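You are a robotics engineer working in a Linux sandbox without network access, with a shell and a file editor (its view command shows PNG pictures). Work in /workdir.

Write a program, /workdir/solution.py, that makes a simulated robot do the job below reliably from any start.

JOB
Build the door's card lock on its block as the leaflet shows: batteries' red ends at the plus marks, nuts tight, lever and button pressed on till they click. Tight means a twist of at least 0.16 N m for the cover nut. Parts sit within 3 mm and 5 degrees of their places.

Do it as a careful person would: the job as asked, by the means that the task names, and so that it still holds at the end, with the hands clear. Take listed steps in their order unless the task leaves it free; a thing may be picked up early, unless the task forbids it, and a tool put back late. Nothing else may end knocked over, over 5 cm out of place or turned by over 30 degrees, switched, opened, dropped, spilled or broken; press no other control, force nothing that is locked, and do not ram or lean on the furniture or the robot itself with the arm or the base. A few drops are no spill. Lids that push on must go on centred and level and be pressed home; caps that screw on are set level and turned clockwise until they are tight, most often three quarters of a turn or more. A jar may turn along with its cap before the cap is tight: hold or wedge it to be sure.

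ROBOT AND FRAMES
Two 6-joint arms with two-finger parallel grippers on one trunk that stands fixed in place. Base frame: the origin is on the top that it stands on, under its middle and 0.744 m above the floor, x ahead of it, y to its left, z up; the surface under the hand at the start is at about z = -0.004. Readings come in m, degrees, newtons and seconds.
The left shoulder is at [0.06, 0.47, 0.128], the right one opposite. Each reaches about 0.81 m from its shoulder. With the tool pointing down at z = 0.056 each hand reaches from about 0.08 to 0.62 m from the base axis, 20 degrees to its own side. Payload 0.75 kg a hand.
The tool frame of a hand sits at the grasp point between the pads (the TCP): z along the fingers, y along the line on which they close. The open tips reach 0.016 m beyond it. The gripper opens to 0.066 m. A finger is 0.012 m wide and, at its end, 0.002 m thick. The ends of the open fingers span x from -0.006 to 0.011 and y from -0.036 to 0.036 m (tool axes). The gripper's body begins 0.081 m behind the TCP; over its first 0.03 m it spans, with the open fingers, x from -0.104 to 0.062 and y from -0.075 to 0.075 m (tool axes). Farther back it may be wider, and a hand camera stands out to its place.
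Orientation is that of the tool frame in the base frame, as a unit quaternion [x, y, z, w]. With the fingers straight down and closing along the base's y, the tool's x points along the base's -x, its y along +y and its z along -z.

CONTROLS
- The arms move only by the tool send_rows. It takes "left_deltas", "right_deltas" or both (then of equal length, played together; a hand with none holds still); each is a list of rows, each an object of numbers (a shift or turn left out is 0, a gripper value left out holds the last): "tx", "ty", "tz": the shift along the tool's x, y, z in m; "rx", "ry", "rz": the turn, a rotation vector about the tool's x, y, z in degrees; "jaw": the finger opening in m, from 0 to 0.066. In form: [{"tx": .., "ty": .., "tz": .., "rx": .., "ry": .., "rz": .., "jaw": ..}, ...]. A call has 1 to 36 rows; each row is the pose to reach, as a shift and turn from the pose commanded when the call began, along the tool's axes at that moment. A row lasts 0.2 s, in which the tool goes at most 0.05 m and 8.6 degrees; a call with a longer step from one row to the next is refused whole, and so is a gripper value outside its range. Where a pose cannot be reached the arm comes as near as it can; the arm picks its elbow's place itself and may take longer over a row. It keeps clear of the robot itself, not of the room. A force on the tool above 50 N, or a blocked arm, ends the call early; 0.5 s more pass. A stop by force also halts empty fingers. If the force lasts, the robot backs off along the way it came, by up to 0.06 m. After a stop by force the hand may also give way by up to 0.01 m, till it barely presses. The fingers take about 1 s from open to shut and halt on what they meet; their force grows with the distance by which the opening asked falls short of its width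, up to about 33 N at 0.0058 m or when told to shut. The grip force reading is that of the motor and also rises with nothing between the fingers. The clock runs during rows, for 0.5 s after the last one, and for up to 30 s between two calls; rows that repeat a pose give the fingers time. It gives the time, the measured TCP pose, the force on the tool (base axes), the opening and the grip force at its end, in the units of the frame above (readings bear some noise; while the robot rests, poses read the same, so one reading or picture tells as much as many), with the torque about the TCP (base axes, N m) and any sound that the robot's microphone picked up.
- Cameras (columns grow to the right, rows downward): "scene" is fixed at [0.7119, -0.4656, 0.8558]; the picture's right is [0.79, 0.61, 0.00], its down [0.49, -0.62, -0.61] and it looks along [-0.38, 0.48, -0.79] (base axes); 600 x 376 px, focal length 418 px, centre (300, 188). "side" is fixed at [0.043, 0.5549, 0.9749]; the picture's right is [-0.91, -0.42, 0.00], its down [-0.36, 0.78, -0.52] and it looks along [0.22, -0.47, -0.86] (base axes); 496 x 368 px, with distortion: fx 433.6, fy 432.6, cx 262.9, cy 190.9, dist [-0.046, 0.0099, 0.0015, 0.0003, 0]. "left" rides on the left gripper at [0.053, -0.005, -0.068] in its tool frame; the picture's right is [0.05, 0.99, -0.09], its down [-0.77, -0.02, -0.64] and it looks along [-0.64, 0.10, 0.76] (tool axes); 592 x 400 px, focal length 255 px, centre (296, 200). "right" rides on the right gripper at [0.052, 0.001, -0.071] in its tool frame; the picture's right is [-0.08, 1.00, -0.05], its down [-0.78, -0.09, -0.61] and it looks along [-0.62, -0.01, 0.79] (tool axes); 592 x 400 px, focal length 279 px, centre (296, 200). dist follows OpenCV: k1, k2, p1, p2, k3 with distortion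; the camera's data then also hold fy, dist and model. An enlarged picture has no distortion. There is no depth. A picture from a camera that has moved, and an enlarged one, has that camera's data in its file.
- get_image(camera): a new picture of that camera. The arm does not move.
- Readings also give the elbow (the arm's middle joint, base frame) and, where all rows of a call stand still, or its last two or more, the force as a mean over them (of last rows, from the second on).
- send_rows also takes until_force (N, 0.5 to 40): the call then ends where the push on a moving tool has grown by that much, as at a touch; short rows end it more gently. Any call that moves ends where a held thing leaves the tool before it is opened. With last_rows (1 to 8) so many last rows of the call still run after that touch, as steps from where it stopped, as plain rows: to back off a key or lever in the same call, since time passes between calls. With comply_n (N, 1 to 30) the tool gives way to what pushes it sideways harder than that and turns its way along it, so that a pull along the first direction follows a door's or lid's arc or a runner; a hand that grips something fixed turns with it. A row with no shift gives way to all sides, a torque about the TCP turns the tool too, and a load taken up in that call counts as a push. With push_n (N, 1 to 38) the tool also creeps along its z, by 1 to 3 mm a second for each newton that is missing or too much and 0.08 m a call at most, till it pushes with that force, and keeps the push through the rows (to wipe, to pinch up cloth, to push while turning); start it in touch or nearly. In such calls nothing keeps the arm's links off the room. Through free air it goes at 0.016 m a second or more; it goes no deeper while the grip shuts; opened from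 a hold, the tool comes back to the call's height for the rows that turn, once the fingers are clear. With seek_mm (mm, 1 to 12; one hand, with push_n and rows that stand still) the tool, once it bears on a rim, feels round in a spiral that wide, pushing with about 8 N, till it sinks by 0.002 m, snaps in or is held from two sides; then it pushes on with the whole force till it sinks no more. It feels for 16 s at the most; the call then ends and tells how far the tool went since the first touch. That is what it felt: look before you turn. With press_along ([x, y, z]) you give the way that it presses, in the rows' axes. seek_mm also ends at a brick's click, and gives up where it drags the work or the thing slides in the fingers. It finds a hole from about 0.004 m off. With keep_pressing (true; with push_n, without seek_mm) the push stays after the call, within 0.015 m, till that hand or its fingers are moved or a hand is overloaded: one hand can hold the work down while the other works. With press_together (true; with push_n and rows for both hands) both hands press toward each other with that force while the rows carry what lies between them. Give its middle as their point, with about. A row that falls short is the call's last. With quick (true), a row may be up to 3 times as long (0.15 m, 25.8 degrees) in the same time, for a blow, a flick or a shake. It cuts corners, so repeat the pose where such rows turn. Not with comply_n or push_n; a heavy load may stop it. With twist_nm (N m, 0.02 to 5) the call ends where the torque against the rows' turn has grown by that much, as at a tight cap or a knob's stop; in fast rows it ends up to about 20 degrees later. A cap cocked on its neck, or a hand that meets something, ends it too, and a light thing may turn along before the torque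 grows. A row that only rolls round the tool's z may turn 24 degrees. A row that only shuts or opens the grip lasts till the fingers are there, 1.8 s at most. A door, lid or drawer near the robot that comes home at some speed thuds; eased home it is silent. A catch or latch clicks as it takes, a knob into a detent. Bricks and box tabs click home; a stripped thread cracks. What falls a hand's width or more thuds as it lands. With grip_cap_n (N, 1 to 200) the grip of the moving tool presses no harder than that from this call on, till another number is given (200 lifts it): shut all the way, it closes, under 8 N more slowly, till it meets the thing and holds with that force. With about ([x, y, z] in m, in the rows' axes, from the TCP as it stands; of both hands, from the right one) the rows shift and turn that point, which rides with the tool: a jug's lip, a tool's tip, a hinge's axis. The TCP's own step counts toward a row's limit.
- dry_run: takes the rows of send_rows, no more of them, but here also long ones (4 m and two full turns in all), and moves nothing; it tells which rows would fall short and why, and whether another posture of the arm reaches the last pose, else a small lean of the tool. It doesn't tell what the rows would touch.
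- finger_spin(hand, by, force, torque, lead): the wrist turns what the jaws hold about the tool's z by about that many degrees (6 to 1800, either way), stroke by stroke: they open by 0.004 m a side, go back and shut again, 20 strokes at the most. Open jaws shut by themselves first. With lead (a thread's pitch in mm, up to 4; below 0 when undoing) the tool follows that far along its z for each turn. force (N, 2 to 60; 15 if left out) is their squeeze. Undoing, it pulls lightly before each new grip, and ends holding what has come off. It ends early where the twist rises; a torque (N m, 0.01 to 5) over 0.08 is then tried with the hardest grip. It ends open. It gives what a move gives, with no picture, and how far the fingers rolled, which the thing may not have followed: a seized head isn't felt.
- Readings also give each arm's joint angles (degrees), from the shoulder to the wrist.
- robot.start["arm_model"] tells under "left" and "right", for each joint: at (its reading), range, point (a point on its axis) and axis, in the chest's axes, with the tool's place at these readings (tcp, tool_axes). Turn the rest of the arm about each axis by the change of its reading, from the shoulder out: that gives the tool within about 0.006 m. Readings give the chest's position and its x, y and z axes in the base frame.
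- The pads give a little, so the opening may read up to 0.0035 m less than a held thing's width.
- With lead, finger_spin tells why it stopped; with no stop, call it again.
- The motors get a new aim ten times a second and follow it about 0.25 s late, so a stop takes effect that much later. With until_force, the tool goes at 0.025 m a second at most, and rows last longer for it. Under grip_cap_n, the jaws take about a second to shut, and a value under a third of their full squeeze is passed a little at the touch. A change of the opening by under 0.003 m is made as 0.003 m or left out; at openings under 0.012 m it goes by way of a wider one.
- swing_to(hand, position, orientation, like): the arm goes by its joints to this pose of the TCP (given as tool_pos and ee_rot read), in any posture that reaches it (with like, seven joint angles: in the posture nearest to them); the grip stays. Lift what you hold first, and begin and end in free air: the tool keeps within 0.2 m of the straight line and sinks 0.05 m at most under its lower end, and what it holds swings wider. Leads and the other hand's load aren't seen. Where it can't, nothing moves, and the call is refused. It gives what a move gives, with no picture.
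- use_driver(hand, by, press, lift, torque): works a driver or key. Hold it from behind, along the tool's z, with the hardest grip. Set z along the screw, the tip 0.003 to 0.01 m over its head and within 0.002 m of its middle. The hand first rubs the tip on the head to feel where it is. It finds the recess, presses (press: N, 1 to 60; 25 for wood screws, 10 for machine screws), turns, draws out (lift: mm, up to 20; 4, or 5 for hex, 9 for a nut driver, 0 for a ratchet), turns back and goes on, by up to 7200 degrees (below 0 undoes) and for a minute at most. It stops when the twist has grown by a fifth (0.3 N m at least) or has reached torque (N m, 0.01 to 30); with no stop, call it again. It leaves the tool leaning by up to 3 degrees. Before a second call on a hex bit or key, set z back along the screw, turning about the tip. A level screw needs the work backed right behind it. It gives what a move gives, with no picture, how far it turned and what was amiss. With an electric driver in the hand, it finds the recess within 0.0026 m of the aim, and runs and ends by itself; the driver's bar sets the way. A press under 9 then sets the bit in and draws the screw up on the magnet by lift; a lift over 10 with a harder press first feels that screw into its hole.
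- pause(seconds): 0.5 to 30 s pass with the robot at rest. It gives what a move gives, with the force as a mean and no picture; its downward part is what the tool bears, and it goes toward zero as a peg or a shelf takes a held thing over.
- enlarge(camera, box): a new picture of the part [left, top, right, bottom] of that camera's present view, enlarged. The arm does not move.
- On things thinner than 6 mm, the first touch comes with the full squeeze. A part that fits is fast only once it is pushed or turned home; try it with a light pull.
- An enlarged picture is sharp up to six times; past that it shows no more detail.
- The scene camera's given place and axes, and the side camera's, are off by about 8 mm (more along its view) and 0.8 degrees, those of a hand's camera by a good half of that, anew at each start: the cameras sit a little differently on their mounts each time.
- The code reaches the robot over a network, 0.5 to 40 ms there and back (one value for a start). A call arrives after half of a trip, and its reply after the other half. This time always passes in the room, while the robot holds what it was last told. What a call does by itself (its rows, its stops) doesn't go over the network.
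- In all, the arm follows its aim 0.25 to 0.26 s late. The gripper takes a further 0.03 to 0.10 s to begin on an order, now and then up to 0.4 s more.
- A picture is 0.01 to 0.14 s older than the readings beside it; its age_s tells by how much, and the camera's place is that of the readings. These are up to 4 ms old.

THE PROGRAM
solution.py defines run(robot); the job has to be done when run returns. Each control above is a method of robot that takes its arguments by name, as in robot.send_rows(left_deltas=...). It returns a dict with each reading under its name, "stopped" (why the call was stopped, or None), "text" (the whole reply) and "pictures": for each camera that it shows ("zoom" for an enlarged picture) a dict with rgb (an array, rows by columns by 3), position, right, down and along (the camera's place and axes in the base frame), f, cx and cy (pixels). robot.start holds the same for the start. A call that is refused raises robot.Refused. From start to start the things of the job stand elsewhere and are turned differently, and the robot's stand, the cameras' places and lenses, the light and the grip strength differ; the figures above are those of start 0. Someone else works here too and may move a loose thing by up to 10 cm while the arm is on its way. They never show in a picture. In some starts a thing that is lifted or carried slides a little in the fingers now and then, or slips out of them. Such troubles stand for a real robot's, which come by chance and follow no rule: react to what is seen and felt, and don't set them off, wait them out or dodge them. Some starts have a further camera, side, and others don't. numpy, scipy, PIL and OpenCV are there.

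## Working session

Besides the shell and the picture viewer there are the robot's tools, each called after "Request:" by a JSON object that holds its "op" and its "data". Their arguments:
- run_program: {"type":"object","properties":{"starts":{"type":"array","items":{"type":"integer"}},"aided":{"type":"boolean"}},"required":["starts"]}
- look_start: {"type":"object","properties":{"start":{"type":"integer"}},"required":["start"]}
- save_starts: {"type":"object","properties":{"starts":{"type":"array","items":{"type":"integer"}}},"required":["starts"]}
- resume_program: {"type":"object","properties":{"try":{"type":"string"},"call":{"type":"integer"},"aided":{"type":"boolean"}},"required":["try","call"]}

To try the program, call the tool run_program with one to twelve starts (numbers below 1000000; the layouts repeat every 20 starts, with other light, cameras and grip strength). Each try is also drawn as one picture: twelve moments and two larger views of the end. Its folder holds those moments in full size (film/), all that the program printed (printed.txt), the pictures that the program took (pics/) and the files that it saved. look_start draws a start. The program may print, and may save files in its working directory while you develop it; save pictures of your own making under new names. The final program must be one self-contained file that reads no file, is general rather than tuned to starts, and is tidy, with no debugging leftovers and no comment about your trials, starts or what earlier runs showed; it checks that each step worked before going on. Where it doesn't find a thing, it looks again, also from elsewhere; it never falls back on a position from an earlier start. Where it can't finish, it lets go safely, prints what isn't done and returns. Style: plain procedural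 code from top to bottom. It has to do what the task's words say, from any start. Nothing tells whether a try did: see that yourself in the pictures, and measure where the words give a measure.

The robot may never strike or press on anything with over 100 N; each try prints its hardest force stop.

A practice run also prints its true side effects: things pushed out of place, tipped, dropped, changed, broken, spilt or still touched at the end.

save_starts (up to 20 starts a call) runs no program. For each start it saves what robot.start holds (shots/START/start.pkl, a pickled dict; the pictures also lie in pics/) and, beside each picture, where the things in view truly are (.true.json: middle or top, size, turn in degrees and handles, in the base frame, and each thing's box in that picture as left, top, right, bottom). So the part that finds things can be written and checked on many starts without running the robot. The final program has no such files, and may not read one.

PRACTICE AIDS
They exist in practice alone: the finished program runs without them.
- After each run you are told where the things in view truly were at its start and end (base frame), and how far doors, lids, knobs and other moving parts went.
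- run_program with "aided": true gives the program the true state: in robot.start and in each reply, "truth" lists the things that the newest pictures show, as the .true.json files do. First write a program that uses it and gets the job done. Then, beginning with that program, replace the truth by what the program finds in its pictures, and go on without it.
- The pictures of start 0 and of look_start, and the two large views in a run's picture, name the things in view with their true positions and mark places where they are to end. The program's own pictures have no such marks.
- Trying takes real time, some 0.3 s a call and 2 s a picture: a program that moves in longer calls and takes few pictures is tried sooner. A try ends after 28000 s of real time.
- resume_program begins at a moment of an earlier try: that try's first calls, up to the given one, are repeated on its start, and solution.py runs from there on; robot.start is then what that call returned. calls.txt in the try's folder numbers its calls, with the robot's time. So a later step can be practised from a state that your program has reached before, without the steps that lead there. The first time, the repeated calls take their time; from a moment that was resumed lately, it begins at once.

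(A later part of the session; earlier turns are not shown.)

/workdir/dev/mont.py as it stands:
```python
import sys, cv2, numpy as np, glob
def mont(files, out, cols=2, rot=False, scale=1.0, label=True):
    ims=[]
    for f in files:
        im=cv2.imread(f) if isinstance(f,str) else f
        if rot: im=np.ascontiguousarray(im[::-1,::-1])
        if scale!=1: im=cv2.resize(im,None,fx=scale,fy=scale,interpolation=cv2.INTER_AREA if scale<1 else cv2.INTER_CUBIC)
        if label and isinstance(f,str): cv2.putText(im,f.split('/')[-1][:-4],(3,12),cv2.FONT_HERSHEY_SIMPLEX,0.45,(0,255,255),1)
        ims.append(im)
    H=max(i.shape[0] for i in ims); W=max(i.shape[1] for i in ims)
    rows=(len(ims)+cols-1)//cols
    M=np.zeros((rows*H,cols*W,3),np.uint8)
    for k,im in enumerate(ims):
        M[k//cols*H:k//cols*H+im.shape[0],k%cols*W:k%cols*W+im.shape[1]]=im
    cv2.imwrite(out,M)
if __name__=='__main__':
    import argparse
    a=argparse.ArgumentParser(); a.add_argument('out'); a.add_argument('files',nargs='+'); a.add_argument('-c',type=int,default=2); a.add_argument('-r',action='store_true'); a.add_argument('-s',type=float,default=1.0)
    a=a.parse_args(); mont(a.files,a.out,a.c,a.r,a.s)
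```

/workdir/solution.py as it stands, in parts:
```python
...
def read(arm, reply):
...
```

Request:
{"op": "run_program", "data": {"starts": [151,152,154,156,157,159,161,162,163,165,166,169]}}

```text
start 151: the program ran to its end; ended at 1499 s after 826 calls; force stops 0; side effects: none; picture: runs/054_start151/film.png
truly, at the start (base frame, m): square spindle middle [0.488, 0.298, 0.039], turned 14.0 degrees; spring cassette middle [0.539, 0.332, 0.011], turned 100.0 degrees; clutch wheel middle [0.421, 0.44, 0.011], turned 124.0 degrees; bolt bush middle [0.542, 0.406, 0.012], turned 62.0 degrees; lock motor middle [0.301, 0.315, 0.016], turned 85.0 degrees; reader circuit middle [0.481, 0.431, 0.014], turned -128.0 degrees; battery holder middle [0.4, -0.358, 0.007], turned 14.0 degrees; lock battery middle [0.504, -0.225, 0.012], turned 55.0 degrees; lock battery middle [0.403, -0.182, 0.012], turned -94.0 degrees; lock battery middle [0.34, -0.139, 0.012], turned 13.0 degrees; lock cover middle [0.261, 0.106, 0.026], turned -96.0 degrees; cover nut middle [0.256, -0.143, 0.014], turned 22.0 degrees; cover nut middle [0.313, -0.294, 0.014], turned -2.0 degrees; bolt button middle [0.36, -0.235, 0.017], turned -46.0 degrees; lock lever middle [0.225, 0.314, 0.009], turned 124.0 degrees; lock block middle [0.421, 0.063, 0.048], turned -94.0 degrees
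truly, at the end (base frame, m): square spindle middle [0.425, 0.117, 0.065], turned -94.0 degrees; spring cassette middle [0.425, 0.117, 0.057], turned 177.0 degrees; clutch wheel middle [0.425, 0.117, 0.069], turned -4.0 degrees; bolt bush middle [0.429, 0.164, 0.058], turned -27.0 degrees; lock motor middle [0.422, 0.075, 0.062], turned 86.0 degrees; reader circuit middle [0.42, 0.038, 0.06], turned -94.0 degrees; battery holder middle [0.415, -0.024, 0.059], turned -94.0 degrees; lock battery middle [0.432, -0.025, 0.061], turned -94.0 degrees; lock battery middle [0.415, -0.023, 0.061], turned 85.0 degrees; lock battery middle [0.397, -0.022, 0.061], turned -94.0 degrees; lock cover middle [0.422, 0.062, 0.07], turned -94.0 degrees; cover nut middle [0.431, 0.198, 0.089], turned -122.0 degrees; cover nut middle [0.411, -0.073, 0.089], turned -165.0 degrees; bolt button middle [0.429, 0.164, 0.092], turned 58.0 degrees; lock lever middle [0.386, 0.119, 0.098], turned -92.0 degrees; door lock work board middle [0.361, 0.067, 0.011], turned -94.0 degrees
Once more: the cover is not where it was.
The lock is built.

start 152: the program ran to its end; ended at 1308 s after 898 calls; force stops 0; side effects: none; picture: runs/054_start152/film.png
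truly, at the start (base frame, m): square spindle middle [0.374, 0.203, 0.039], turned -44.0 degrees; spring cassette middle [0.405, 0.326, 0.011], turned -124.0 degrees; clutch wheel middle [0.334, 0.25, 0.011], turned -116.0 degrees; bolt bush middle [0.221, -0.388, 0.011], turned -90.0 degrees; lock motor middle [0.286, 0.219, 0.015], turned -114.0 degrees; reader circuit middle [0.251, 0.346, 0.009], turned 118.0 degrees; battery holder middle [0.47, -0.353, 0.012], turned -50.0 degrees; lock battery middle [0.473, -0.244, 0.012], turned 98.0 degrees; lock battery middle [0.161, -0.211, 0.012], turned -59.0 degrees; lock battery middle [0.148, -0.093, 0.012], turned -51.0 degrees; lock cover middle [0.228, -0.067, 0.026], turned 87.0 degrees; cover nut middle [0.251, -0.28, 0.013], turned 85.0 degrees; cover nut middle [0.189, 0.308, 0.013], turned -93.0 degrees; bolt button middle [0.33, -0.472, 0.005], turned -120.0 degrees; lock lever middle [0.161, 0.175, 0.017], turned -156.0 degrees; lock block middle [0.363, -0.053, 0.047], turned -86.0 degrees
truly, at the end (base frame, m): square spindle middle [0.36, 0.002, 0.065], turned -176.0 degrees; spring cassette middle [0.359, 0.002, 0.057], turned 94.0 degrees; clutch wheel middle [0.359, 0.002, 0.069], turned -177.0 degrees; bolt bush middle [0.356, 0.049, 0.057], turned 21.0 degrees; lock motor middle [0.363, -0.041, 0.061], turned -85.0 degrees; reader circuit middle [0.365, -0.077, 0.059], turned -85.0 degrees; battery holder middle [0.369, -0.14, 0.058], turned -85.0 degrees; lock battery middle [0.388, -0.139, 0.061], turned -85.0 degrees; lock battery middle [0.369, -0.14, 0.061], turned 95.0 degrees; lock battery middle [0.352, -0.141, 0.061], turned -85.0 degrees; lock cover middle [0.363, -0.054, 0.07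], turned -86.0 degrees; cover nut middle [0.373, -0.188, 0.088], turned 105.0 degrees; cover nut middle [0.353, 0.083, 0.088], turned 167.0 degrees; bolt button middle [0.356, 0.049, 0.092], turned -115.0 degrees; lock lever middle [0.32, -0.001, 0.098], turned -86.0 degrees; lock block middle [0.363, -0.053, 0.047], turned -86.0 degrees
The lock is built.

start 154: the program ran to its end; ended at 1359 s after 875 calls; force stops 0; side effects: none; picture: runs/054_start154/film.png
truly, at the start (base frame, m): square spindle middle [0.425, 0.211, 0.043], turned 152.0 degrees; spring cassette middle [0.23, 0.324, 0.015], turned 159.0 degrees; clutch wheel middle [0.426, 0.275, 0.015], turned 61.0 degrees; bolt bush middle [0.468, 0.299, 0.016], turned -50.0 degrees; lock motor middle [0.328, 0.148, 0.02], turned 110.0 degrees; reader circuit middle [0.398, 0.325, 0.018], turned -97.0 degrees; battery holder middle [0.454, -0.479, 0.006], turned -13.0 degrees; lock battery middle [0.524, -0.315, 0.015], turned 174.0 degrees; lock battery middle [0.222, -0.305, 0.016], turned 92.0 degrees; lock battery middle [0.183, -0.166, 0.016], turned -66.0 degrees; lock cover middle [0.245, -0.045, 0.03], turned -89.0 degrees; cover nut middle [0.271, -0.342, 0.018], turned 93.0 degrees; cover nut middle [0.354, -0.423, 0.018], turned -81.0 degrees; bolt button middle [0.378, -0.469, 0.01], turned -155.0 degrees; lock lever middle [0.184, 0.157, 0.019], turned -77.0 degrees; lock block middle [0.397, -0.053, 0.052], turned -86.0 degrees
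truly, at the end (base frame, m): square spindle middle [0.394, 0.001, 0.069], turned -177.0 degrees; spring cassette middle [0.394, 0.001, 0.061], turned 3.0 degrees; clutch wheel middle [0.394, 0.001, 0.073], turned 91.0 degrees; bolt bush middle [0.391, 0.049, 0.062], turned -137.0 degrees; lock motor middle [0.397, -0.042, 0.066], turned 93.0 degrees; reader circuit middle [0.399, -0.078, 0.064], turned -87.0 degrees; battery holder middle [0.403, -0.141, 0.063], turned -86.0 degrees; lock battery middle [0.421, -0.14, 0.065], turned -86.0 degrees; lock battery middle [0.403, -0.141, 0.065], turned 94.0 degrees; lock battery middle [0.385, -0.143, 0.065], turned -85.0 degrees; lock cover middle [0.398, -0.054, 0.074], turned -87.0 degrees; cover nut middle [0.389, 0.082, 0.093], turned 71.0 degrees; cover nut middle [0.406, -0.189, 0.093], turned -20.0 degrees; bolt button middle [0.391, 0.048, 0.096], turned -150.0 degrees; lock lever middle [0.355, -0.001, 0.103], turned -86.0 degrees; lock block middle [0.398, -0.053, 0.052], turned -86.0 degrees
Once more: the holder is not where it was.
The lock is built.

start 156: the program ran to its end; ended at 1465 s after 944 calls; force stops 0; side effects: none; picture: runs/054_start156/film.png
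truly, at the start (base frame, m): square spindle middle [0.449, 0.232, 0.042], turned 71.0 degrees; spring cassette middle [0.504, 0.346, 0.014], turned 79.0 degrees; clutch wheel middle [0.364, 0.203, 0.014], turned -143.0 degrees; bolt bush middle [0.23, -0.354, 0.015], turned 113.0 degrees; lock motor middle [0.321, 0.267, 0.019], turned 152.0 degrees; reader circuit middle [0.167, 0.094, 0.015], turned 17.0 degrees; battery holder middle [0.37, -0.424, 0.011], turned -160.0 degrees; lock battery middle [0.524, -0.283, 0.004], turned -37.0 degrees; lock battery middle [0.48, -0.237, 0.015], turned -97.0 degrees; lock battery middle [0.233, -0.27, 0.015], turned -159.0 degrees; lock cover middle [0.251, 0.014, 0.029], turned 90.0 degrees; cover nut middle [0.287, -0.17, 0.017], turned -44.0 degrees; cover nut middle [0.295, 0.341, 0.017], turned -87.0 degrees; bolt button middle [0.324, -0.355, 0.02], turned -178.0 degrees; lock lever middle [0.246, 0.296, 0.026], turned -172.0 degrees; lock block middle [0.396, -0.007, 0.05], turned -91.0 degrees
truly, at the end (base frame, m): square spindle middle [0.395, 0.048, 0.068], turned 88.0 degrees; spring cassette middle [0.395, 0.048, 0.06], turned -91.0 degrees; clutch wheel middle [0.395, 0.048, 0.072], turned -92.0 degrees; bolt bush middle [0.396, 0.095, 0.061], turned -114.0 degrees; lock motor middle [0.394, 0.004, 0.065], turned -91.0 degrees; reader circuit middle [0.394, -0.031, 0.063], turned -91.0 degrees; battery holder middle [0.394, -0.093, 0.062], turned -91.0 degrees; lock battery middle [0.412, -0.093, 0.064], turned -91.0 degrees; lock battery middle [0.376, -0.093, 0.064], turned -91.0 degrees; lock battery middle [0.394, -0.094, 0.064], turned 89.0 degrees; lock cover middle [0.394, -0.008, 0.073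], turned -91.0 degrees; cover nut middle [0.393, -0.143, 0.091], turned -29.0 degrees; cover nut middle [0.396, 0.129, 0.091], turned 31.0 degrees; bolt button middle [0.396, 0.095, 0.095], turned -76.0 degrees; lock lever middle [0.356, 0.05, 0.101], turned -93.0 degrees
The lock is built.

start 157: the program ran to its end; ended at 1435 s after 923 calls; force stops 0; side effects: none; picture: runs/054_start157/film.png
truly, at the start (base frame, m): square spindle middle [0.465, 0.216, 0.039], turned 158.0 degrees; spring cassette middle [0.352, 0.344, 0.011], turned -9.0 degrees; clutch wheel middle [0.407, 0.249, 0.011], turned 113.0 degrees; bolt bush middle [0.543, 0.342, 0.001], turned -105.0 degrees; lock motor middle [0.186, -0.06, 0.016], turned -177.0 degrees; reader circuit middle [0.444, 0.344, 0.014], turned 80.0 degrees; battery holder middle [0.419, -0.373, 0.013], turned 24.0 degrees; lock battery middle [0.465, -0.135, 0.012], turned 81.0 degrees; lock battery middle [0.509, -0.294, 0.001], turned -91.0 degrees; lock battery middle [0.396, -0.277, 0.012], turned 88.0 degrees; lock cover middle [0.256, -0.02, 0.026], turned 94.0 degrees; cover nut middle [0.216, -0.232, 0.014], turned -108.0 degrees; cover nut middle [0.223, -0.386, 0.014], turned 4.0 degrees; bolt button middle [0.336, -0.384, 0.017], turned -131.0 degrees; lock lever middle [0.211, 0.236, 0.015], turned -71.0 degrees; lock block middle [0.396, -0.019, 0.048], turned -94.0 degrees
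truly, at the end (base frame, m): square spindle middle [0.401, 0.036, 0.065], turned 176.0 degrees; spring cassette middle [0.401, 0.035, 0.057], turned -4.0 degrees; clutch wheel middle [0.401, 0.036, 0.069], turned 175.0 degrees; bolt bush middle [0.404, 0.082, 0.058], turned -6.0 degrees; lock motor middle [0.398, -0.007, 0.062], turned -95.0 degrees; reader circuit middle [0.395, -0.043, 0.06], turned -94.0 degrees; battery holder middle [0.39, -0.106, 0.059], turned -94.0 degrees; lock battery middle [0.373, -0.105, 0.061], turned -94.0 degrees; lock battery middle [0.408, -0.107, 0.061], turned -94.0 degrees; lock battery middle [0.391, -0.106, 0.061], turned 86.0 degrees; lock cover middle [0.397, -0.02, 0.07], turned -94.0 degrees; cover nut middle [0.407, 0.116, 0.089], turned -48.0 degrees; cover nut middle [0.386, -0.155, 0.089], turned 24.0 degrees; bolt button middle [0.404, 0.082, 0.092], turned 167.0 degrees; lock lever middle [0.361, 0.038, 0.099], turned -93.0 degrees; lock block middle [0.396, -0.019, 0.048], turned -94.0 degrees
The lock is built.

start 159: the program ran to its end; ended at 1470 s after 847 calls; force stops 0; side effects: none; picture: runs/054_start159/film.png
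truly, at the start (base frame, m): square spindle middle [0.464, 0.285, 0.043], turned 102.0 degrees; spring cassette middle [0.524, 0.409, 0.015], turned 73.0 degrees; clutch wheel middle [0.381, 0.313, 0.015], turned -52.0 degrees; bolt bush middle [0.334, 0.461, 0.01], turned 127.0 degrees; lock motor middle [0.415, 0.353, 0.02], turned -48.0 degrees; reader circuit middle [0.394, 0.466, 0.012], turned 164.0 degrees; battery holder middle [0.334, -0.358, 0.012], turned 75.0 degrees; lock battery middle [0.172, -0.19, 0.016], turned 98.0 degrees; lock battery middle [0.332, -0.23, 0.016], turned 160.0 degrees; lock battery middle [0.212, -0.119, 0.016], turned 71.0 degrees; lock cover middle [0.212, 0.089, 0.03], turned 69.0 degrees; cover nut middle [0.25, -0.196, 0.018], turned -48.0 degrees; cover nut middle [0.248, -0.249, 0.018], turned 46.0 degrees; bolt button middle [0.294, -0.297, 0.021], turned -61.0 degrees; lock lever middle [0.297, 0.293, 0.021], turned 59.0 degrees; lock block middle [0.39, 0.052, 0.051], turned -96.0 degrees
truly, at the end (base frame, m): square spindle middle [0.395, 0.107, 0.069], turned -6.0 degrees; spring cassette middle [0.395, 0.107, 0.061], turned -95.0 degrees; clutch wheel middle [0.395, 0.107, 0.073], turned 175.0 degrees; bolt bush middle [0.399, 0.154, 0.062], turned -57.0 degrees; lock motor middle [0.39, 0.064, 0.066], turned 84.0 degrees; reader circuit middle [0.386, 0.029, 0.064], turned -96.0 degrees; battery holder middle [0.378, -0.035, 0.063], turned -96.0 degrees; lock battery middle [0.379, -0.034, 0.065], turned 84.0 degrees; lock battery middle [0.396, -0.037, 0.065], turned -96.0 degrees; lock battery middle [0.361, -0.032, 0.065], turned -96.0 degrees; lock cover middle [0.388, 0.053, 0.074], turned -96.0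 degrees; cover nut middle [0.403, 0.187, 0.092], turned -120.0 degrees; cover nut middle [0.374, -0.083, 0.092], turned -154.0 degrees; bolt button middle [0.4, 0.154, 0.096], turned -157.0 degrees; lock lever middle [0.355, 0.111, 0.102], turned -96.0 degrees; door lock work board middle [0.33, 0.058, 0.015], turned -96.0 degrees
The lock is built.

start 161: the program ran to its end; ended at 1455 s after 859 calls; force stops 0; side effects: none; picture: runs/054_start161/film.png
truly, at the start (base frame, m): square spindle middle [0.451, 0.321, 0.042], turned 107.0 degrees; spring cassette middle [0.513, 0.464, 0.012], turned 121.0 degrees; clutch wheel middle [0.294, 0.283, 0.014], turned -170.0 degrees; bolt bush middle [0.441, 0.482, 0.003], turned -70.0 degrees; lock motor middle [0.182, 0.155, 0.018], turned -21.0 degrees; reader circuit middle [0.312, 0.426, 0.016], turned 65.0 degrees; battery holder middle [0.465, -0.264, 0.015], turned 29.0 degrees; lock battery middle [0.424, -0.212, 0.015], turned -168.0 degrees; lock battery middle [0.374, -0.17, 0.015], turned 96.0 degrees; lock battery middle [0.19, -0.141, 0.015], turned 34.0 degrees; lock cover middle [0.26, 0.078, 0.029], turned 92.0 degrees; cover nut middle [0.284, -0.213, 0.016], turned 179.0 degrees; cover nut middle [0.314, -0.337, 0.005], turned -169.0 degrees; bolt button middle [0.379, -0.275, 0.019], turned -173.0 degrees; lock lever middle [0.226, 0.348, 0.026], turned 179.0 degrees; lock block middle [0.398, 0.081, 0.05], turned -91.0 degrees
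truly, at the end (base frame, m): square spindle middle [0.399, 0.136, 0.068], turned -1.0 degrees; spring cassette middle [0.399, 0.136, 0.06], turned 179.0 degrees; clutch wheel middle [0.399, 0.136, 0.072], turned -1.0 degrees; bolt bush middle [0.4, 0.183, 0.06], turned -98.0 degrees; lock motor middle [0.398, 0.094, 0.064], turned 89.0 degrees; reader circuit middle [0.398, 0.057, 0.062], turned -91.0 degrees; battery holder middle [0.397, -0.005, 0.061], turned -91.0 degrees; lock battery middle [0.416, -0.006, 0.064], turned -91.0 degrees; lock battery middle [0.397, -0.005, 0.064], turned 89.0 degrees; lock battery middle [0.379, -0.005, 0.064], turned -91.0 degrees; lock cover middle [0.399, 0.081, 0.073], turned -91.0 degrees; cover nut middle [0.4, 0.217, 0.091], turned 106.0 degrees; cover nut middle [0.397, -0.055, 0.091], turned -96.0 degrees; bolt button middle [0.4, 0.183, 0.095], turned -72.0 degrees; lock lever middle [0.359, 0.137, 0.101], turned -91.0 degrees; lock block middle [0.398, 0.081, 0.05], turned -91.0 degrees
Once more: the lever slipped out of the fingers.
The lock is built.

start 162: the program ran to its end; ended at 1358 s after 909 calls; force stops 0; side effects: none; picture: runs/054_start162/film.png
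truly, at the start (base frame, m): square spindle middle [0.431, 0.19, 0.038], turned -87.0 degrees; spring cassette middle [0.281, 0.296, 0.01], turned -85.0 degrees; clutch wheel middle [0.314, 0.163, 0.01], turned 20.0 degrees; bolt bush middle [0.364, 0.32, 0.01], turned -162.0 degrees; lock motor middle [0.291, 0.226, 0.014], turned -49.0 degrees; reader circuit middle [0.475, 0.291, 0.012], turned -127.0 degrees; battery holder middle [0.458, -0.395, 0.011], turned -132.0 degrees; lock battery middle [0.224, -0.371, 0.011], turned -169.0 degrees; lock battery middle [0.37, -0.332, 0.011], turned 3.0 degrees; lock battery middle [0.259, -0.241, 0.011], turned 20.0 degrees; lock cover middle [0.255, -0.065, 0.025], turned 94.0 degrees; cover nut middle [0.288, -0.302, 0.012], turned 133.0 degrees; cover nut middle [0.342, -0.408, 0.012], turned -128.0 degrees; bolt button middle [0.373, -0.39, 0.015], turned 91.0 degrees; lock lever middle [0.19, 0.175, 0.016], turned 31.0 degrees; lock block middle [0.4, -0.054, 0.046], turned -86.0 degrees
truly, at the end (base frame, m): square spindle middle [0.396, 0.001, 0.064], turned 94.0 degrees; spring cassette middle [0.396, 0.002, 0.056], turned 5.0 degrees; clutch wheel middle [0.396, 0.001, 0.068], turned 1.0 degrees; bolt bush middle [0.393, 0.048, 0.056], turned -67.0 degrees; lock motor middle [0.399, -0.041, 0.06], turned 95.0 degrees; reader circuit middle [0.402, -0.077, 0.058], turned -85.0 degrees; battery holder middle [0.406, -0.141, 0.057], turned -86.0 degrees; lock battery middle [0.424, -0.14, 0.06], turned -86.0 degrees; lock battery middle [0.406, -0.142, 0.06], turned 94.0 degrees; lock battery middle [0.388, -0.142, 0.06], turned -85.0 degrees; lock cover middle [0.4, -0.053, 0.069], turned -86.0 degrees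; cover nut middle [0.39, 0.082, 0.087], turned 68.0 degrees; cover nut middle [0.411, -0.189, 0.087], turned -126.0 degrees; bolt button middle [0.392, 0.048, 0.091], turned -164.0 degrees; lock lever middle [0.356, -0.002, 0.097], turned -86.0 degrees; lock block middle [0.4, -0.054, 0.046], turned -86.0 degrees
The lock is built.

start 163: the program ran to its end; ended at 1407 s after 790 calls; force stops 0; side effects: none; picture: runs/054_start163/film.png
truly, at the start (base frame, m): square spindle middle [0.491, 0.265, 0.042], turned -142.0 degrees; spring cassette middle [0.468, 0.403, 0.014], turned -66.0 degrees; clutch wheel middle [0.439, 0.253, 0.014], turned -142.0 degrees; bolt bush middle [0.391, 0.447, 0.004], turned 37.0 degrees; lock motor middle [0.226, 0.204, 0.019], turned -9.0 degrees; reader circuit middle [0.376, 0.369, 0.017], turned 168.0 degrees; battery holder middle [0.254, -0.353, 0.012], turned -5.0 degrees; lock battery middle [0.451, -0.208, 0.015], turned 24.0 degrees; lock battery middle [0.167, -0.178, 0.015], turned 93.0 degrees; lock battery middle [0.244, -0.137, 0.015], turned 105.0 degrees; lock cover middle [0.269, 0.05, 0.029], turned 83.0 degrees; cover nut middle [0.244, -0.203, 0.017], turned 76.0 degrees; cover nut middle [0.284, -0.276, 0.017], turned 143.0 degrees; bolt button middle [0.376, -0.252, 0.02], turned 48.0 degrees; lock lever middle [0.239, 0.323, 0.017], turned -111.0 degrees; lock block middle [0.413, 0.033, 0.05], turned -97.0 degrees
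truly, at the end (base frame, m): square spindle middle [0.419, 0.087, 0.068], turned -7.0 degrees; spring cassette middle [0.42, 0.087, 0.06], turned -97.0 degrees; clutch wheel middle [0.42, 0.087, 0.072], turned -9.0 degrees; bolt bush middle [0.425, 0.134, 0.061], turned 10.0 degrees; lock motor middle [0.414, 0.045, 0.065], turned 83.0 degrees; reader circuit middle [0.41, 0.009, 0.063], turned -97.0 degrees; battery holder middle [0.403, -0.053, 0.062], turned -97.0 degrees; lock battery middle [0.42, -0.055, 0.064], turned -97.0 degrees; lock battery middle [0.403, -0.053, 0.064], turned 83.0 degrees; lock battery middle [0.384, -0.051, 0.064], turned -97.0 degrees; lock cover middle [0.413, 0.032, 0.073], turned -97.0 degrees; cover nut middle [0.429, 0.168, 0.091], turned -7.0 degrees; cover nut middle [0.396, -0.102, 0.091], turned -107.0 degrees; bolt button middle [0.425, 0.134, 0.095], turned -50.0 degrees; lock lever middle [0.38, 0.092, 0.101], turned -97.0 degrees; door lock work board middle [0.353, 0.04, 0.014], turned -97.0 degrees
The lock is built.

start 165: the program ran to its end; ended at 1468 s after 1045 calls; force stops 0; side effects: none; picture: runs/054_start165/film.png
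truly, at the start (base frame, m): square spindle middle [0.447, 0.348, 0.038], turned 7.0 degrees; spring cassette middle [0.399, 0.474, 0.01], turned -90.0 degrees; clutch wheel middle [0.35, 0.352, 0.01], turned -31.0 degrees; bolt bush middle [0.294, -0.179, 0.01], turned -94.0 degrees; lock motor middle [0.442, 0.389, 0.014], turned -136.0 degrees; reader circuit middle [0.204, 0.482, 0.012], turned 58.0 degrees; battery holder middle [0.243, -0.258, 0.011], turned -41.0 degrees; lock battery middle [0.216, -0.096, 0.01], turned 104.0 degrees; lock battery middle [0.225, -0.182, 0.01], turned 94.0 degrees; lock battery middle [0.475, -0.147, 0.01], turned 132.0 degrees; lock cover middle [0.232, 0.127, 0.025], turned 89.0 degrees; cover nut middle [0.475, 0.441, 0.012], turned 114.0 degrees; cover nut middle [0.267, -0.103, 0.012], turned 96.0 degrees; bolt button middle [0.314, -0.25, 0.015], turned -128.0 degrees; lock lever middle [0.186, 0.359, 0.013], turned -54.0 degrees; lock block middle [0.393, 0.109, 0.046], turned -91.0 degrees
truly, at the end (base frame, m): square spindle middle [0.393, 0.164, 0.064], turned -93.0 degrees; spring cassette middle [0.393, 0.163, 0.056], turned 87.0 degrees; clutch wheel middle [0.393, 0.163, 0.068], turned 86.0 degrees; bolt bush middle [0.395, 0.21, 0.056], turned -114.0 degrees; lock motor middle [0.391, 0.12, 0.06], turned 88.0 degrees; reader circuit middle [0.39, 0.085, 0.058], turned -92.0 degrees; battery holder middle [0.388, 0.022, 0.057], turned -92.0 degrees; lock battery middle [0.37, 0.023, 0.06], turned -93.0 degrees; lock battery middle [0.405, 0.021, 0.06], turned -93.0 degrees; lock battery middle [0.388, 0.022, 0.06], turned 88.0 degrees; lock cover middle [0.39, 0.109, 0.069], turned -92.0 degrees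; cover nut middle [0.395, 0.244, 0.087], turned -32.0 degrees; cover nut middle [0.385, -0.027, 0.087], turned 109.0 degrees; bolt button middle [0.394, 0.21, 0.09], turned 106.0 degrees; lock lever middle [0.353, 0.165, 0.097], turned -92.0 degrees; lock block middle [0.39, 0.108, 0.046], turned -92.0 degrees
The lock is built.

start 166: the program ran to its end; ended at 1419 s after 872 calls; force stops 0; side effects: none; picture: runs/054_start166/film.png
truly, at the start (base frame, m): square spindle middle [0.424, 0.245, 0.042], turned -22.0 degrees; spring cassette middle [0.488, 0.381, 0.014], turned -26.0 degrees; clutch wheel middle [0.15, 0.048, 0.014], turned -68.0 degrees; bolt bush middle [0.411, 0.391, 0.015], turned -125.0 degrees; lock motor middle [0.267, 0.221, 0.019], turned 160.0 degrees; reader circuit middle [0.323, 0.359, 0.017], turned -38.0 degrees; battery holder middle [0.352, -0.417, 0.01], turned -31.0 degrees; lock battery middle [0.129, -0.179, 0.015], turned 122.0 degrees; lock battery middle [0.485, -0.348, 0.004], turned 22.0 degrees; lock battery middle [0.281, -0.265, 0.015], turned 146.0 degrees; lock cover middle [0.213, 0.019, 0.029], turned 86.0 degrees; cover nut middle [0.188, -0.226, 0.017], turned -101.0 degrees; cover nut middle [0.135, -0.304, 0.017], turned -46.0 degrees; bolt button middle [0.238, -0.408, 0.01], turned -33.0 degrees; lock lever middle [0.185, 0.314, 0.021], turned 60.0 degrees; lock block middle [0.358, 0.009, 0.051], turned -94.0 degrees
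truly, at the end (base frame, m): square spindle middle [0.362, 0.065, 0.068], turned 176.0 degrees; spring cassette middle [0.363, 0.064, 0.06], turned -4.0 degrees; clutch wheel middle [0.363, 0.064, 0.072], turned 85.0 degrees; bolt bush middle [0.365, 0.111, 0.061], turned 141.0 degrees; lock motor middle [0.359, 0.022, 0.065], turned 86.0 degrees; reader circuit middle [0.357, -0.015, 0.063], turned -94.0 degrees; battery holder middle [0.353, -0.078, 0.062], turned -94.0 degrees; lock battery middle [0.335, -0.076, 0.064], turned -94.0 degrees; lock battery middle [0.353, -0.077, 0.064], turned 86.0 degrees; lock cover middle [0.359, 0.01, 0.073], turned -94.0 degrees; cover nut middle [0.368, 0.145, 0.092], turned 176.0 degrees; cover nut middle [0.349, -0.126, 0.092], turned 61.0 degrees; bolt button middle [0.365, 0.111, 0.095], turned 96.0 degrees; lock lever middle [0.323, 0.067, 0.102], turned -94.0 degrees
The lock is built.

start 169: the program ran to its end; ended at 1467 s after 918 calls; force stops 0; side effects: none; picture: runs/054_start169/film.png
truly, at the start (base frame, m): square spindle middle [0.467, 0.308, 0.041], turned 20.0 degrees; spring cassette middle [0.418, 0.448, 0.013], turned -69.0 degrees; clutch wheel middle [0.42, 0.322, 0.013], turned 23.0 degrees; bolt bush middle [0.302, -0.198, 0.014], turned 135.0 degrees; lock motor middle [0.322, 0.277, 0.018], turned -156.0 degrees; reader circuit middle [0.301, 0.367, 0.016], turned 110.0 degrees; battery holder middle [0.414, -0.24, 0.015], turned 3.0 degrees; lock battery middle [0.51, -0.086, 0.014], turned 96.0 degrees; lock battery middle [0.611, -0.2, 0.003], turned -85.0 degrees; lock battery middle [0.36, -0.137, 0.014], turned 151.0 degrees; lock cover middle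 [0.254, -0.062, 0.028], turned 84.0 degrees; cover nut middle [0.323, 0.451, 0.016], turned 77.0 degrees; cover nut middle [0.322, -0.234, 0.016], turned -130.0 degrees; bolt button middle [0.365, -0.313, 0.019], turned 125.0 degrees; lock lever middle [0.244, 0.179, 0.02], turned 94.0 degrees; lock block middle [0.424, 0.067, 0.05], turned -88.0 degrees
truly, at the end (base frame, m): square spindle middle [0.422, 0.123, 0.067], turned -89.0 degrees; spring cassette middle [0.422, 0.123, 0.059], turned 1.0 degrees; clutch wheel middle [0.422, 0.123, 0.071], turned 89.0 degrees; bolt bush middle [0.421, 0.169, 0.06], turned 40.0 degrees; lock motor middle [0.423, 0.08, 0.064], turned -89.0 degrees; reader circuit middle [0.424, 0.044, 0.062], turned -88.0 degrees; battery holder middle [0.426, -0.019, 0.061], turned -89.0 degrees; lock battery middle [0.427, -0.018, 0.063], turned 91.0 degrees; lock battery middle [0.444, -0.018, 0.063], turned -88.0 degrees; lock cover middle [0.424, 0.067, 0.072], turned -88.0 degrees; cover nut middle [0.42, 0.203, 0.091], turned -6.0 degrees; cover nut middle [0.428, -0.068, 0.091], turned 51.0 degrees; bolt button middle [0.421, 0.169, 0.094], turned 24.0 degrees; lock lever middle [0.382, 0.122, 0.101], turned -89.0 degrees; door lock work board middle [0.364, 0.066, 0.013], turned -88.0 degrees; lock block middle [0.424, 0.068, 0.05], turned -88.0 degrees
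Once more: the button is not where it was.
The lock is built.
```

```bash
cd /workdir; grep -H TROUBLE runs/054_*/log.txt | cut -c1-170; for d in runs/054_*; do echo -n "$d: "; awk '/STEP 1[1-3]/{if(m)printf "%s ",m; m=0} /twist /{if($4>m)m=$4} END{print ""}' $d/log.txt; grep -h -o "heard:.*" $d/log.txt | cut -c1-60 | sort | uniq -c | tr '\n' ';'; echo; done; rm -f v/a.png; python3 dev/mont.py v/a.png $(for s in 166 169; do ls runs/054_start$s/o*_c_battery.jpg | tail -1;  ls runs/054_start$s/o*_h_cover.jpg | sed -n 2p; done) -c 2 -s 0.8
```

```text
runs/054_start151/log.txt:[394 728s] TROUBLE the cover is not where it was ['do_step', 'bring', 'take_hold']
runs/054_start154/log.txt:[345 442s] TROUBLE the holder is not where it was ['do_step', 'bring', 'take_hold']
runs/054_start161/log.txt:[756 1296s] TROUBLE the lever slipped out of the fingers ['do_step', 'bring', 'insert', 'come_over', 'travel', 'follow', 'drive']
runs/054_start169/log.txt:[858 1355s] TROUBLE the button is not where it was ['do_step', 'bring', 'take_hold']
runs/054_start151: 0.246 0.266 
      2 heard: snap;
runs/054_start152: 0.283 0.261 
      2 heard: snap;
runs/054_start154: 0.267 0.289 
      2 heard: snap;
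runs/054_start156: 0.282 0.275 
      2 heard: snap;
runs/054_start157: 0.338 0.290 
      2 heard: snap;
runs/054_start159: 0.315 0.252 
      2 heard: snap;
runs/054_start161: 0.263 0.256 
      2 heard: snap;
runs/054_start162: 0.282 0.308 
      2 heard: snap;
runs/054_start163: 0.259 0.314 
      2 heard: snap;
runs/054_start165: 0.261 0.305 
      2 heard: snap;
runs/054_start166: 0.258 0.285 
      2 heard: snap;
runs/054_start169: 0.241 0.403 
      2 heard: snap;
```

View /workdir/v/a.png

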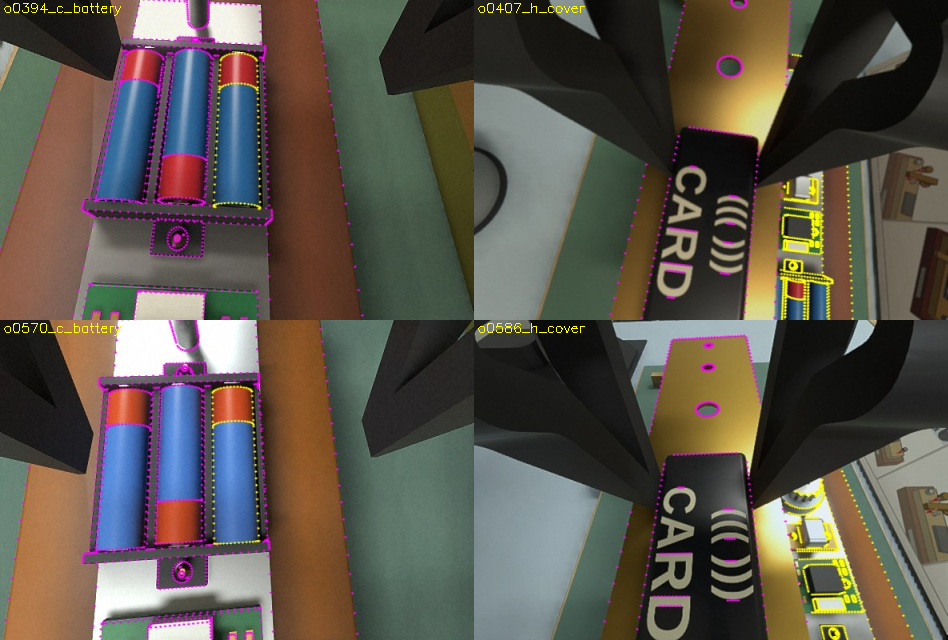

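```bash
cd /workdir && cat src/a_geom.py src/b_shape.py; ls src; cat dev/build.py; python3 dev/build.py; awk '{ if (length($0)>150) n++; if (length($0)>m) m=length($0)} END {print n, m, NR}' solution.py; python3 - <<'EOF'
import ast,collections,re
s=open('/workdir/solution.py').read(); t=ast.parse(s)
names=[n.name for n in t.body if isinstance(n,ast.FunctionDef)]+[x.id for n in t.body if isinstance(n,ast.Assign) for tt in n.targets for x in ast.walk(tt) if isinstance(x,ast.Name)]
used=collections.Counter(x.id for x in ast.walk(t) if isinstance(x,ast.Name) and isinstance(x.ctx,ast.Load))
print('unused',[n for n in names if not used[n]])
for f in ast.walk(t):
    if isinstance(f,ast.FunctionDef):
        u={x.id for x in ast.walk(f) if isinstance(x,ast.Name) and isinstance(x.ctx,ast.Load)}
        st={x.id for x in ast.walk(f) if isinstance(x,ast.Name) and isinstance(x.ctx,ast.Store)}|{a.arg for a in f.args.args}
        if st-u-{'_'}: print(f.name,'unused',st-u-{'_'})
        sh=st&set(names)
        if sh: print(f.name,'shadows',sh)
EOF
```

```text
"""Builds the card lock on its block, step by step as the leaflet shows."""
import contextlib
import functools
import itertools
import re

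import cv2
import numpy as np
from scipy.optimize import least_squares, linprog
from scipy.spatial import cKDTree
from scipy.spatial.transform import Rotation

MM = 0.001
EX, EY, EZ = np.eye(3)


# ---------------------------------------------------------------- geometry

def unit(v):
    return v / np.maximum(np.linalg.norm(v, axis=-1, keepdims=True), 1e-12)


def turn(axis, degrees):
    """The pose that turns by so many degrees about an axis through the origin."""
    T = np.eye(4)
    T[:3, :3] = cv2.Rodrigues(unit(np.asarray(axis, float)) * np.radians(degrees))[0]
    return T


def shift(x, y=None, z=None):
    T = np.eye(4)
    T[:3, 3] = x if y is None else (x, y, z)
    return T


def frame(rotation, position):
    T = np.eye(4)
    T[:3, :3], T[:3, 3] = rotation, position
    return T


def inverse(T):
    return frame(T[:3, :3].T, -T[:3, :3].T @ T[:3, 3])


def carry(T, points):
    return np.asarray(points) @ T[:3, :3].T + T[:3, 3]


def nudge(T, step):
    """T shifted by step[:3] and turned about its own origin by step[3:] (radians), both in the outer frame."""
    return frame(cv2.Rodrigues(np.asarray(step[3:], float))[0] @ T[:3, :3], T[:3, 3] + step[:3])


def gap(A, B):
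    """The step that nudges pose A to pose B."""
    return np.r_[B[:3, 3] - A[:3, 3], Rotation.from_matrix(B[:3, :3] @ A[:3, :3].T).as_rotvec()]


def close_to(A, B, distance, degrees):
    return np.linalg.norm(B[:3, 3] - A[:3, 3]) < distance and np.linalg.norm(gap(A, B)[3:]) < np.radians(degrees)


def angle(a, b):
    return np.degrees(np.arccos(np.clip(unit(a) @ unit(b), -1, 1)))


def heading(v):
    return np.degrees(np.arctan2(v[1], v[0]))


def wrap(degrees, period=360):
    return (degrees + period / 2) % period - period / 2


def lean(a, b):
    """The smallest turn that takes direction a to direction b."""
    axis = np.cross(a, b)
    return turn(axis if np.linalg.norm(axis) > 1e-9 else np.cross(a, [0.6, 0.8, 0.01]), angle(a, b))


# ---------------------------------------------------------------- shapes
# A shape is a list of pieces.  A piece has edge samples, each a row of: point, direction, the normals of the two
# faces that meet there, radius of rounding.  A solid piece also has the planes that bound it.  Sizes in mm.

def edge_rows(points, along, normal_a, normal_b, radius):
    rows = np.zeros((len(points), 13))
    rows[:, 0:3], rows[:, 3:6], rows[:, 6:9], rows[:, 9:12] = np.asarray(points) * MM, along, normal_a, normal_b
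    rows[:, 12] = radius * MM
    return rows


def line(a, b, normal_a, normal_b, radius=0.0):
    a, b = np.asarray(a, float), np.asarray(b, float)
    length = np.linalg.norm(b - a)
    n = int(np.clip(3.2 * np.sqrt(np.round(length)), 2, 60))
    points = a + np.outer((np.arange(n) + 0.7) / (n + 0.4), b - a)
    return edge_rows(points, unit(b - a), normal_a, normal_b, radius)


def rim(corners, z, face=EZ, radius=0.0, flat=False):
    """The edges round a face, corners given anticlockwise; flat for a print or a hole on the face."""
    rows = []
    for a, b in zip(corners, np.roll(corners, -1, 0)):
        out = unit(np.array([b[1] - a[1], a[0] - b[0], 0.0]))
        rows.append(line((*a, z), (*b, z), face, face if flat else out, radius))
    return np.vstack(rows)


def ring(x, y, size, z, face=EZ, radius=0.0, flat=False):
    n = int(10 * np.sqrt(np.round(size + 2 * radius)))
    a = np.arange(n) * 2 * np.pi / n
    out = np.c_[np.cos(a), np.sin(a), 0 * a]
    return edge_rows(out * size / 2 + (x, y, z), np.cross(EZ, out), face, face if flat else out, radius)


def rectangle(x, y, length, width):
    return np.array([[1, -1], [1, 1], [-1, 1], [-1, -1]]) * (length / 2, width / 2) + (x, y)


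def prism_planes(normals, reach, z0, z1):
    sides = np.c_[normals, np.zeros(len(normals)), np.asarray(reach) * MM]
    return np.vstack([sides, [0, 0, 1, z1 * MM], [0, 0, -1, -z0 * MM]])


def box(x, y, length, width, z0, z1, radius=0.0, rims='top bottom sides'):
    corners = rectangle(x, y, length - 2 * radius, width - 2 * radius)
    sides = np.array([-EY, EX, EY, -EX, -EY])
    rows = [np.zeros((0, 13))]
    if 'top' in rims:
        rows.append(rim(corners, z1 - radius, EZ, radius))
    if 'bottom' in rims:
        rows.append(rim(corners, z0 + radius, -EZ, radius))
    if 'sides' in rims:
        rows += [line((*c, z0 + radius), (*c, z1 - radius), sides[i], sides[i + 1], radius) for i, c in enumerate(corners)]
    reach = sides[:4, :2] @ (x, y) + np.array([width, length, width, length]) / 2
    return {'edges': np.vstack(rows), 'planes': prism_planes(sides[:4, :2], reach, z0, z1), 'slack': 0.3 + 0.6 * radius}


def disc(x, y, size, z0, z1, radius=0.0, rims='top bottom'):
    rows = [line((x, y, z0 + radius), (x, y, z1 - radius), 0, 0, side * size / 2) for side in (1, -1)]
    if 'top' in rims:
        rows.append(ring(x, y, size - 2 * radius, z1 - radius, EZ, radius))
    if 'bottom' in rims:
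        rows.append(ring(x, y, size - 2 * radius, z0 + radius, -EZ, radius))
    a = np.arange(12) * np.pi / 6
    sides = np.c_[np.cos(a), np.sin(a)]
    return {'edges': np.vstack(rows), 'planes': prism_planes(sides, sides @ (x, y) + size * 0.483, z0, z1),
            'slack': 0.2 + 0.6 * radius}


def toothed(size, root, teeth, tip_share, foot_share, z):
    """The top edge of a wheel with flat-topped teeth, one of them on the x axis."""
    a = (np.arange(teeth)[:, None] + np.array([-foot_share, -tip_share, tip_share, foot_share]) / 2) * 2 * np.pi / teeth
    corners = (np.stack([np.cos(a), np.sin(a)], -1) * np.array([root, size, size, root])[:, None] / 2).reshape(-1, 2)
    ends = np.roll(corners, -1, 0)
    along = unit(np.c_[ends - corners, np.zeros(len(ends))])
    return mark(edge_rows(np.c_[(corners + ends) / 2, np.full(len(ends), z)], along, EZ, EZ, 0))


def wedge(foot, head, edges=range(12)):
    """The solid between two rings of four corners each.  Edges 0-3 join the rings, 4-7 lie round the foot, 8-11 the head."""
    corners = np.array([*foot, *head], float)
    faces = [(i, (i + 1) % 4, (i + 1) % 4 + 4, i + 4) for i in range(4)] + [(0, 1, 2, 3), (4, 5, 6, 7)]
    middles = np.array([corners[list(face)].mean(0) for face in faces])
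    normals = unit(np.array([np.cross(corners[c] - corners[a], corners[d] - corners[b]) for a, b, c, d in faces]))
    normals *= np.sign(((middles - corners.mean(0)) * normals).sum(1))[:, None]
    joins = [(i, i + 4, i, (i - 1) % 4) for i in range(4)] + [(i + k, (i + 1) % 4 + k, i, 4 + k // 4) for k in (0, 4) for i in range(4)]
    rows = [line(corners[a], corners[b], normals[c], normals[d]) for a, b, c, d in (joins[i] for i in edges)]
    return {'edges': np.vstack([np.zeros((0, 13)), *rows]), 'planes': np.c_[normals, (middles * normals).sum(1) * MM], 'slack': 0.6}


def mark(edges):
    return {'edges': edges}


def round_hole(x, y, size, z, face=EZ):
    return mark(ring(x, y, size, z, face, flat=True))


def band(size, z):
    """A line drawn round a cylinder."""
    rows = ring(0, 0, size, z)
    rows[:, 6:9] = rows[:, 9:12]
    return mark(rows)


def patch(x, y, length, width, z, face=EZ):
    return mark(rim(rectangle(x, y, length, width), z, face, flat=True))


def moved(piece, T):
    edges = piece['edges'].copy()
    edges[:, :12] = (edges[:, :12].reshape(-1, 3) @ T[:3, :3].T).reshape(-1, 12)
    edges[:, :3] += T[:3, 3]
    piece = dict(piece, edges=edges)
    if 'planes' in piece:
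        normals = piece['planes'][:, :3] @ T[:3, :3].T
        piece['planes'] = np.c_[normals, piece['planes'][:, 3] + normals @ T[:3, 3]]
    return piece


def shape(*pieces):
    solids = [p for p in pieces if 'planes' in p]
    planes = np.tile([0, 0, 0, 1.0], (len(solids), max([len(p['planes']) for p in solids], default=1), 1))
    for i, p in enumerate(solids):
        planes[i, :len(p['planes'])] = p['planes']
    edges = np.vstack([p['edges'] for p in pieces])
    points = edges[:, :3] + edges[:, 12:] * unit(edges[:, 6:9] + edges[:, 9:12])
    middle = (points.min(0) + points.max(0)) / 2
    return {'pieces': pieces, 'edges': edges, 'points': points, 'planes': planes, 'middle': middle,
            'extent': (np.abs(edges[:, :3] - middle) + np.abs(edges[:, 12:])).max(0),
            'slack': np.array([p['slack'] * MM for p in solids]), 'radius': np.linalg.norm(points - middle, axis=1).max()}


def joined(placed):
    """One shape of several, each given with its pose."""
    return shape(*[moved(piece, pose) for body, pose in placed for piece in body['pieces']])


def outside(points, body):
    """Roughly how far each point lies outside the body."""
    return (body['planes'][..., :3] @ points.T - body['planes'][..., 3:]).max(1).min(0)


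def clearance(body, pose, obstacles, enough=0.03):
    """Roughly the least distance from a body to obstacles (shape, pose), up to enough."""
    for other, place in obstacles:
        T = inverse(place) @ pose
        if np.linalg.norm(carry(T, body['middle']) - other['middle']) < body['radius'] + other['radius'] + enough:
            for points, solid in ((carry(T, body['points']), other), (carry(inverse(T), other['points']), body)):
                near = (np.abs(points - solid['middle']) < solid['extent'] + max(enough, 0)).all(1)
                enough = outside(points[near], solid).min(initial=enough)
    return enough


def hidden(points, eye, body, margin=0.0):
    """Which points the body hides from the eye, all in the body's frame."""
    normals, reach = body['planes'][..., :3], body['planes'][..., 3] - body['slack'][:, None] + margin
    at_eye = (normals @ eye - reach)[..., None]
    at_point = normals @ points.T - reach[..., None]
    cross = at_eye / (at_eye - at_point + 1e-15)
    enter = np.where(at_eye > 0, np.where(at_point > 0, 2, cross), 0).max(1)
    leave = np.where((at_eye <= 0) & (at_point > 0), cross, 1).min(1)
    return (enter < leave).any(0)


def outline(body, eye):
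    """The body's edges as seen from the eye: points, directions and which samples show."""
    rows = body['edges']
    points, along, normal_a, normal_b, radius = rows[:, 0:3], rows[:, 3:6], rows[:, 6:9], rows[:, 9:12], rows[:, 12]
    sight = eye - points
    sight -= along * (sight * along).sum(1, keepdims=True)
    far = np.maximum(np.linalg.norm(sight, axis=1), 1e-6)
    sight /= far[:, None]
    facing_a, facing_b = (normal_a * sight).sum(1), (normal_b * sight).sum(1)
    out = np.cross(along, sight)
    out *= np.where((out * (normal_a + normal_b)).sum(1) < 0, -1, 1)[:, None]
    rod = ~normal_a.any(1)
    shows = np.where(radius == 0, np.maximum(facing_a, facing_b) > 0.03, rod | (facing_a * facing_b < 0))
    shows &= far > 1.2 * np.abs(radius)
    graze = np.clip(radius / far, -1, 1)
    points = points + radius[:, None] * (out * np.sqrt(1 - graze ** 2)[:, None] + sight * graze[:, None])
    shows[shows] = ~hidden(points[shows], eye, body)
    return points, along, shows

a_geom.py
b_shape.py
c_fit.py
d_parts.py
e_arm.py
f_look.py
g_plan.py
h_find.py
i_work.py
j_start.py
import sys,glob,base64,zlib
s='\n'.join(open(f).read() for f in sorted(glob.glob('/workdir/src/*.py')))
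for f in sys.argv[1:]:
    if f.endswith('.pkl'): s+='\nSAVED=%r\n'%base64.b64encode(zlib.compress(open(f,'rb').read()))
    elif '=' in f: s+='\n'+f+'\n'
    else: s+='\n'+open(f).read()
open('/workdir/solution.py','w').write(s); compile(s,'solution.py','exec'); print(len(s.splitlines()),'lines')
2194 lines
8 171 2194
unused ['run']
nudge shadows {'step'}
clearance shadows {'obstacles'}
hidden shadows {'enter'}
give shadows {'step'}
learn_lag shadows {'travel'}
follow shadows {'travel'}
straight shadows {'step'}
view_pose shadows {'roll'}
hold_pose shadows {'grip'}
strain shadows {'rise', 'roll'}
holds_on shadows {'grip'}
settled shadows {'rise'}
take_hold shadows {'grip'}
goal_of shadows {'step'}
reach_back unused {'work'}
reach_back shadows {'grip'}
check_seated shadows {'step'}
next_part shadows {'step'}
do_step shadows {'step'}
study_block shadows {'roll'}
see_through shadows {'step'}
run shadows {'step'}
further shadows {'grip'}
```

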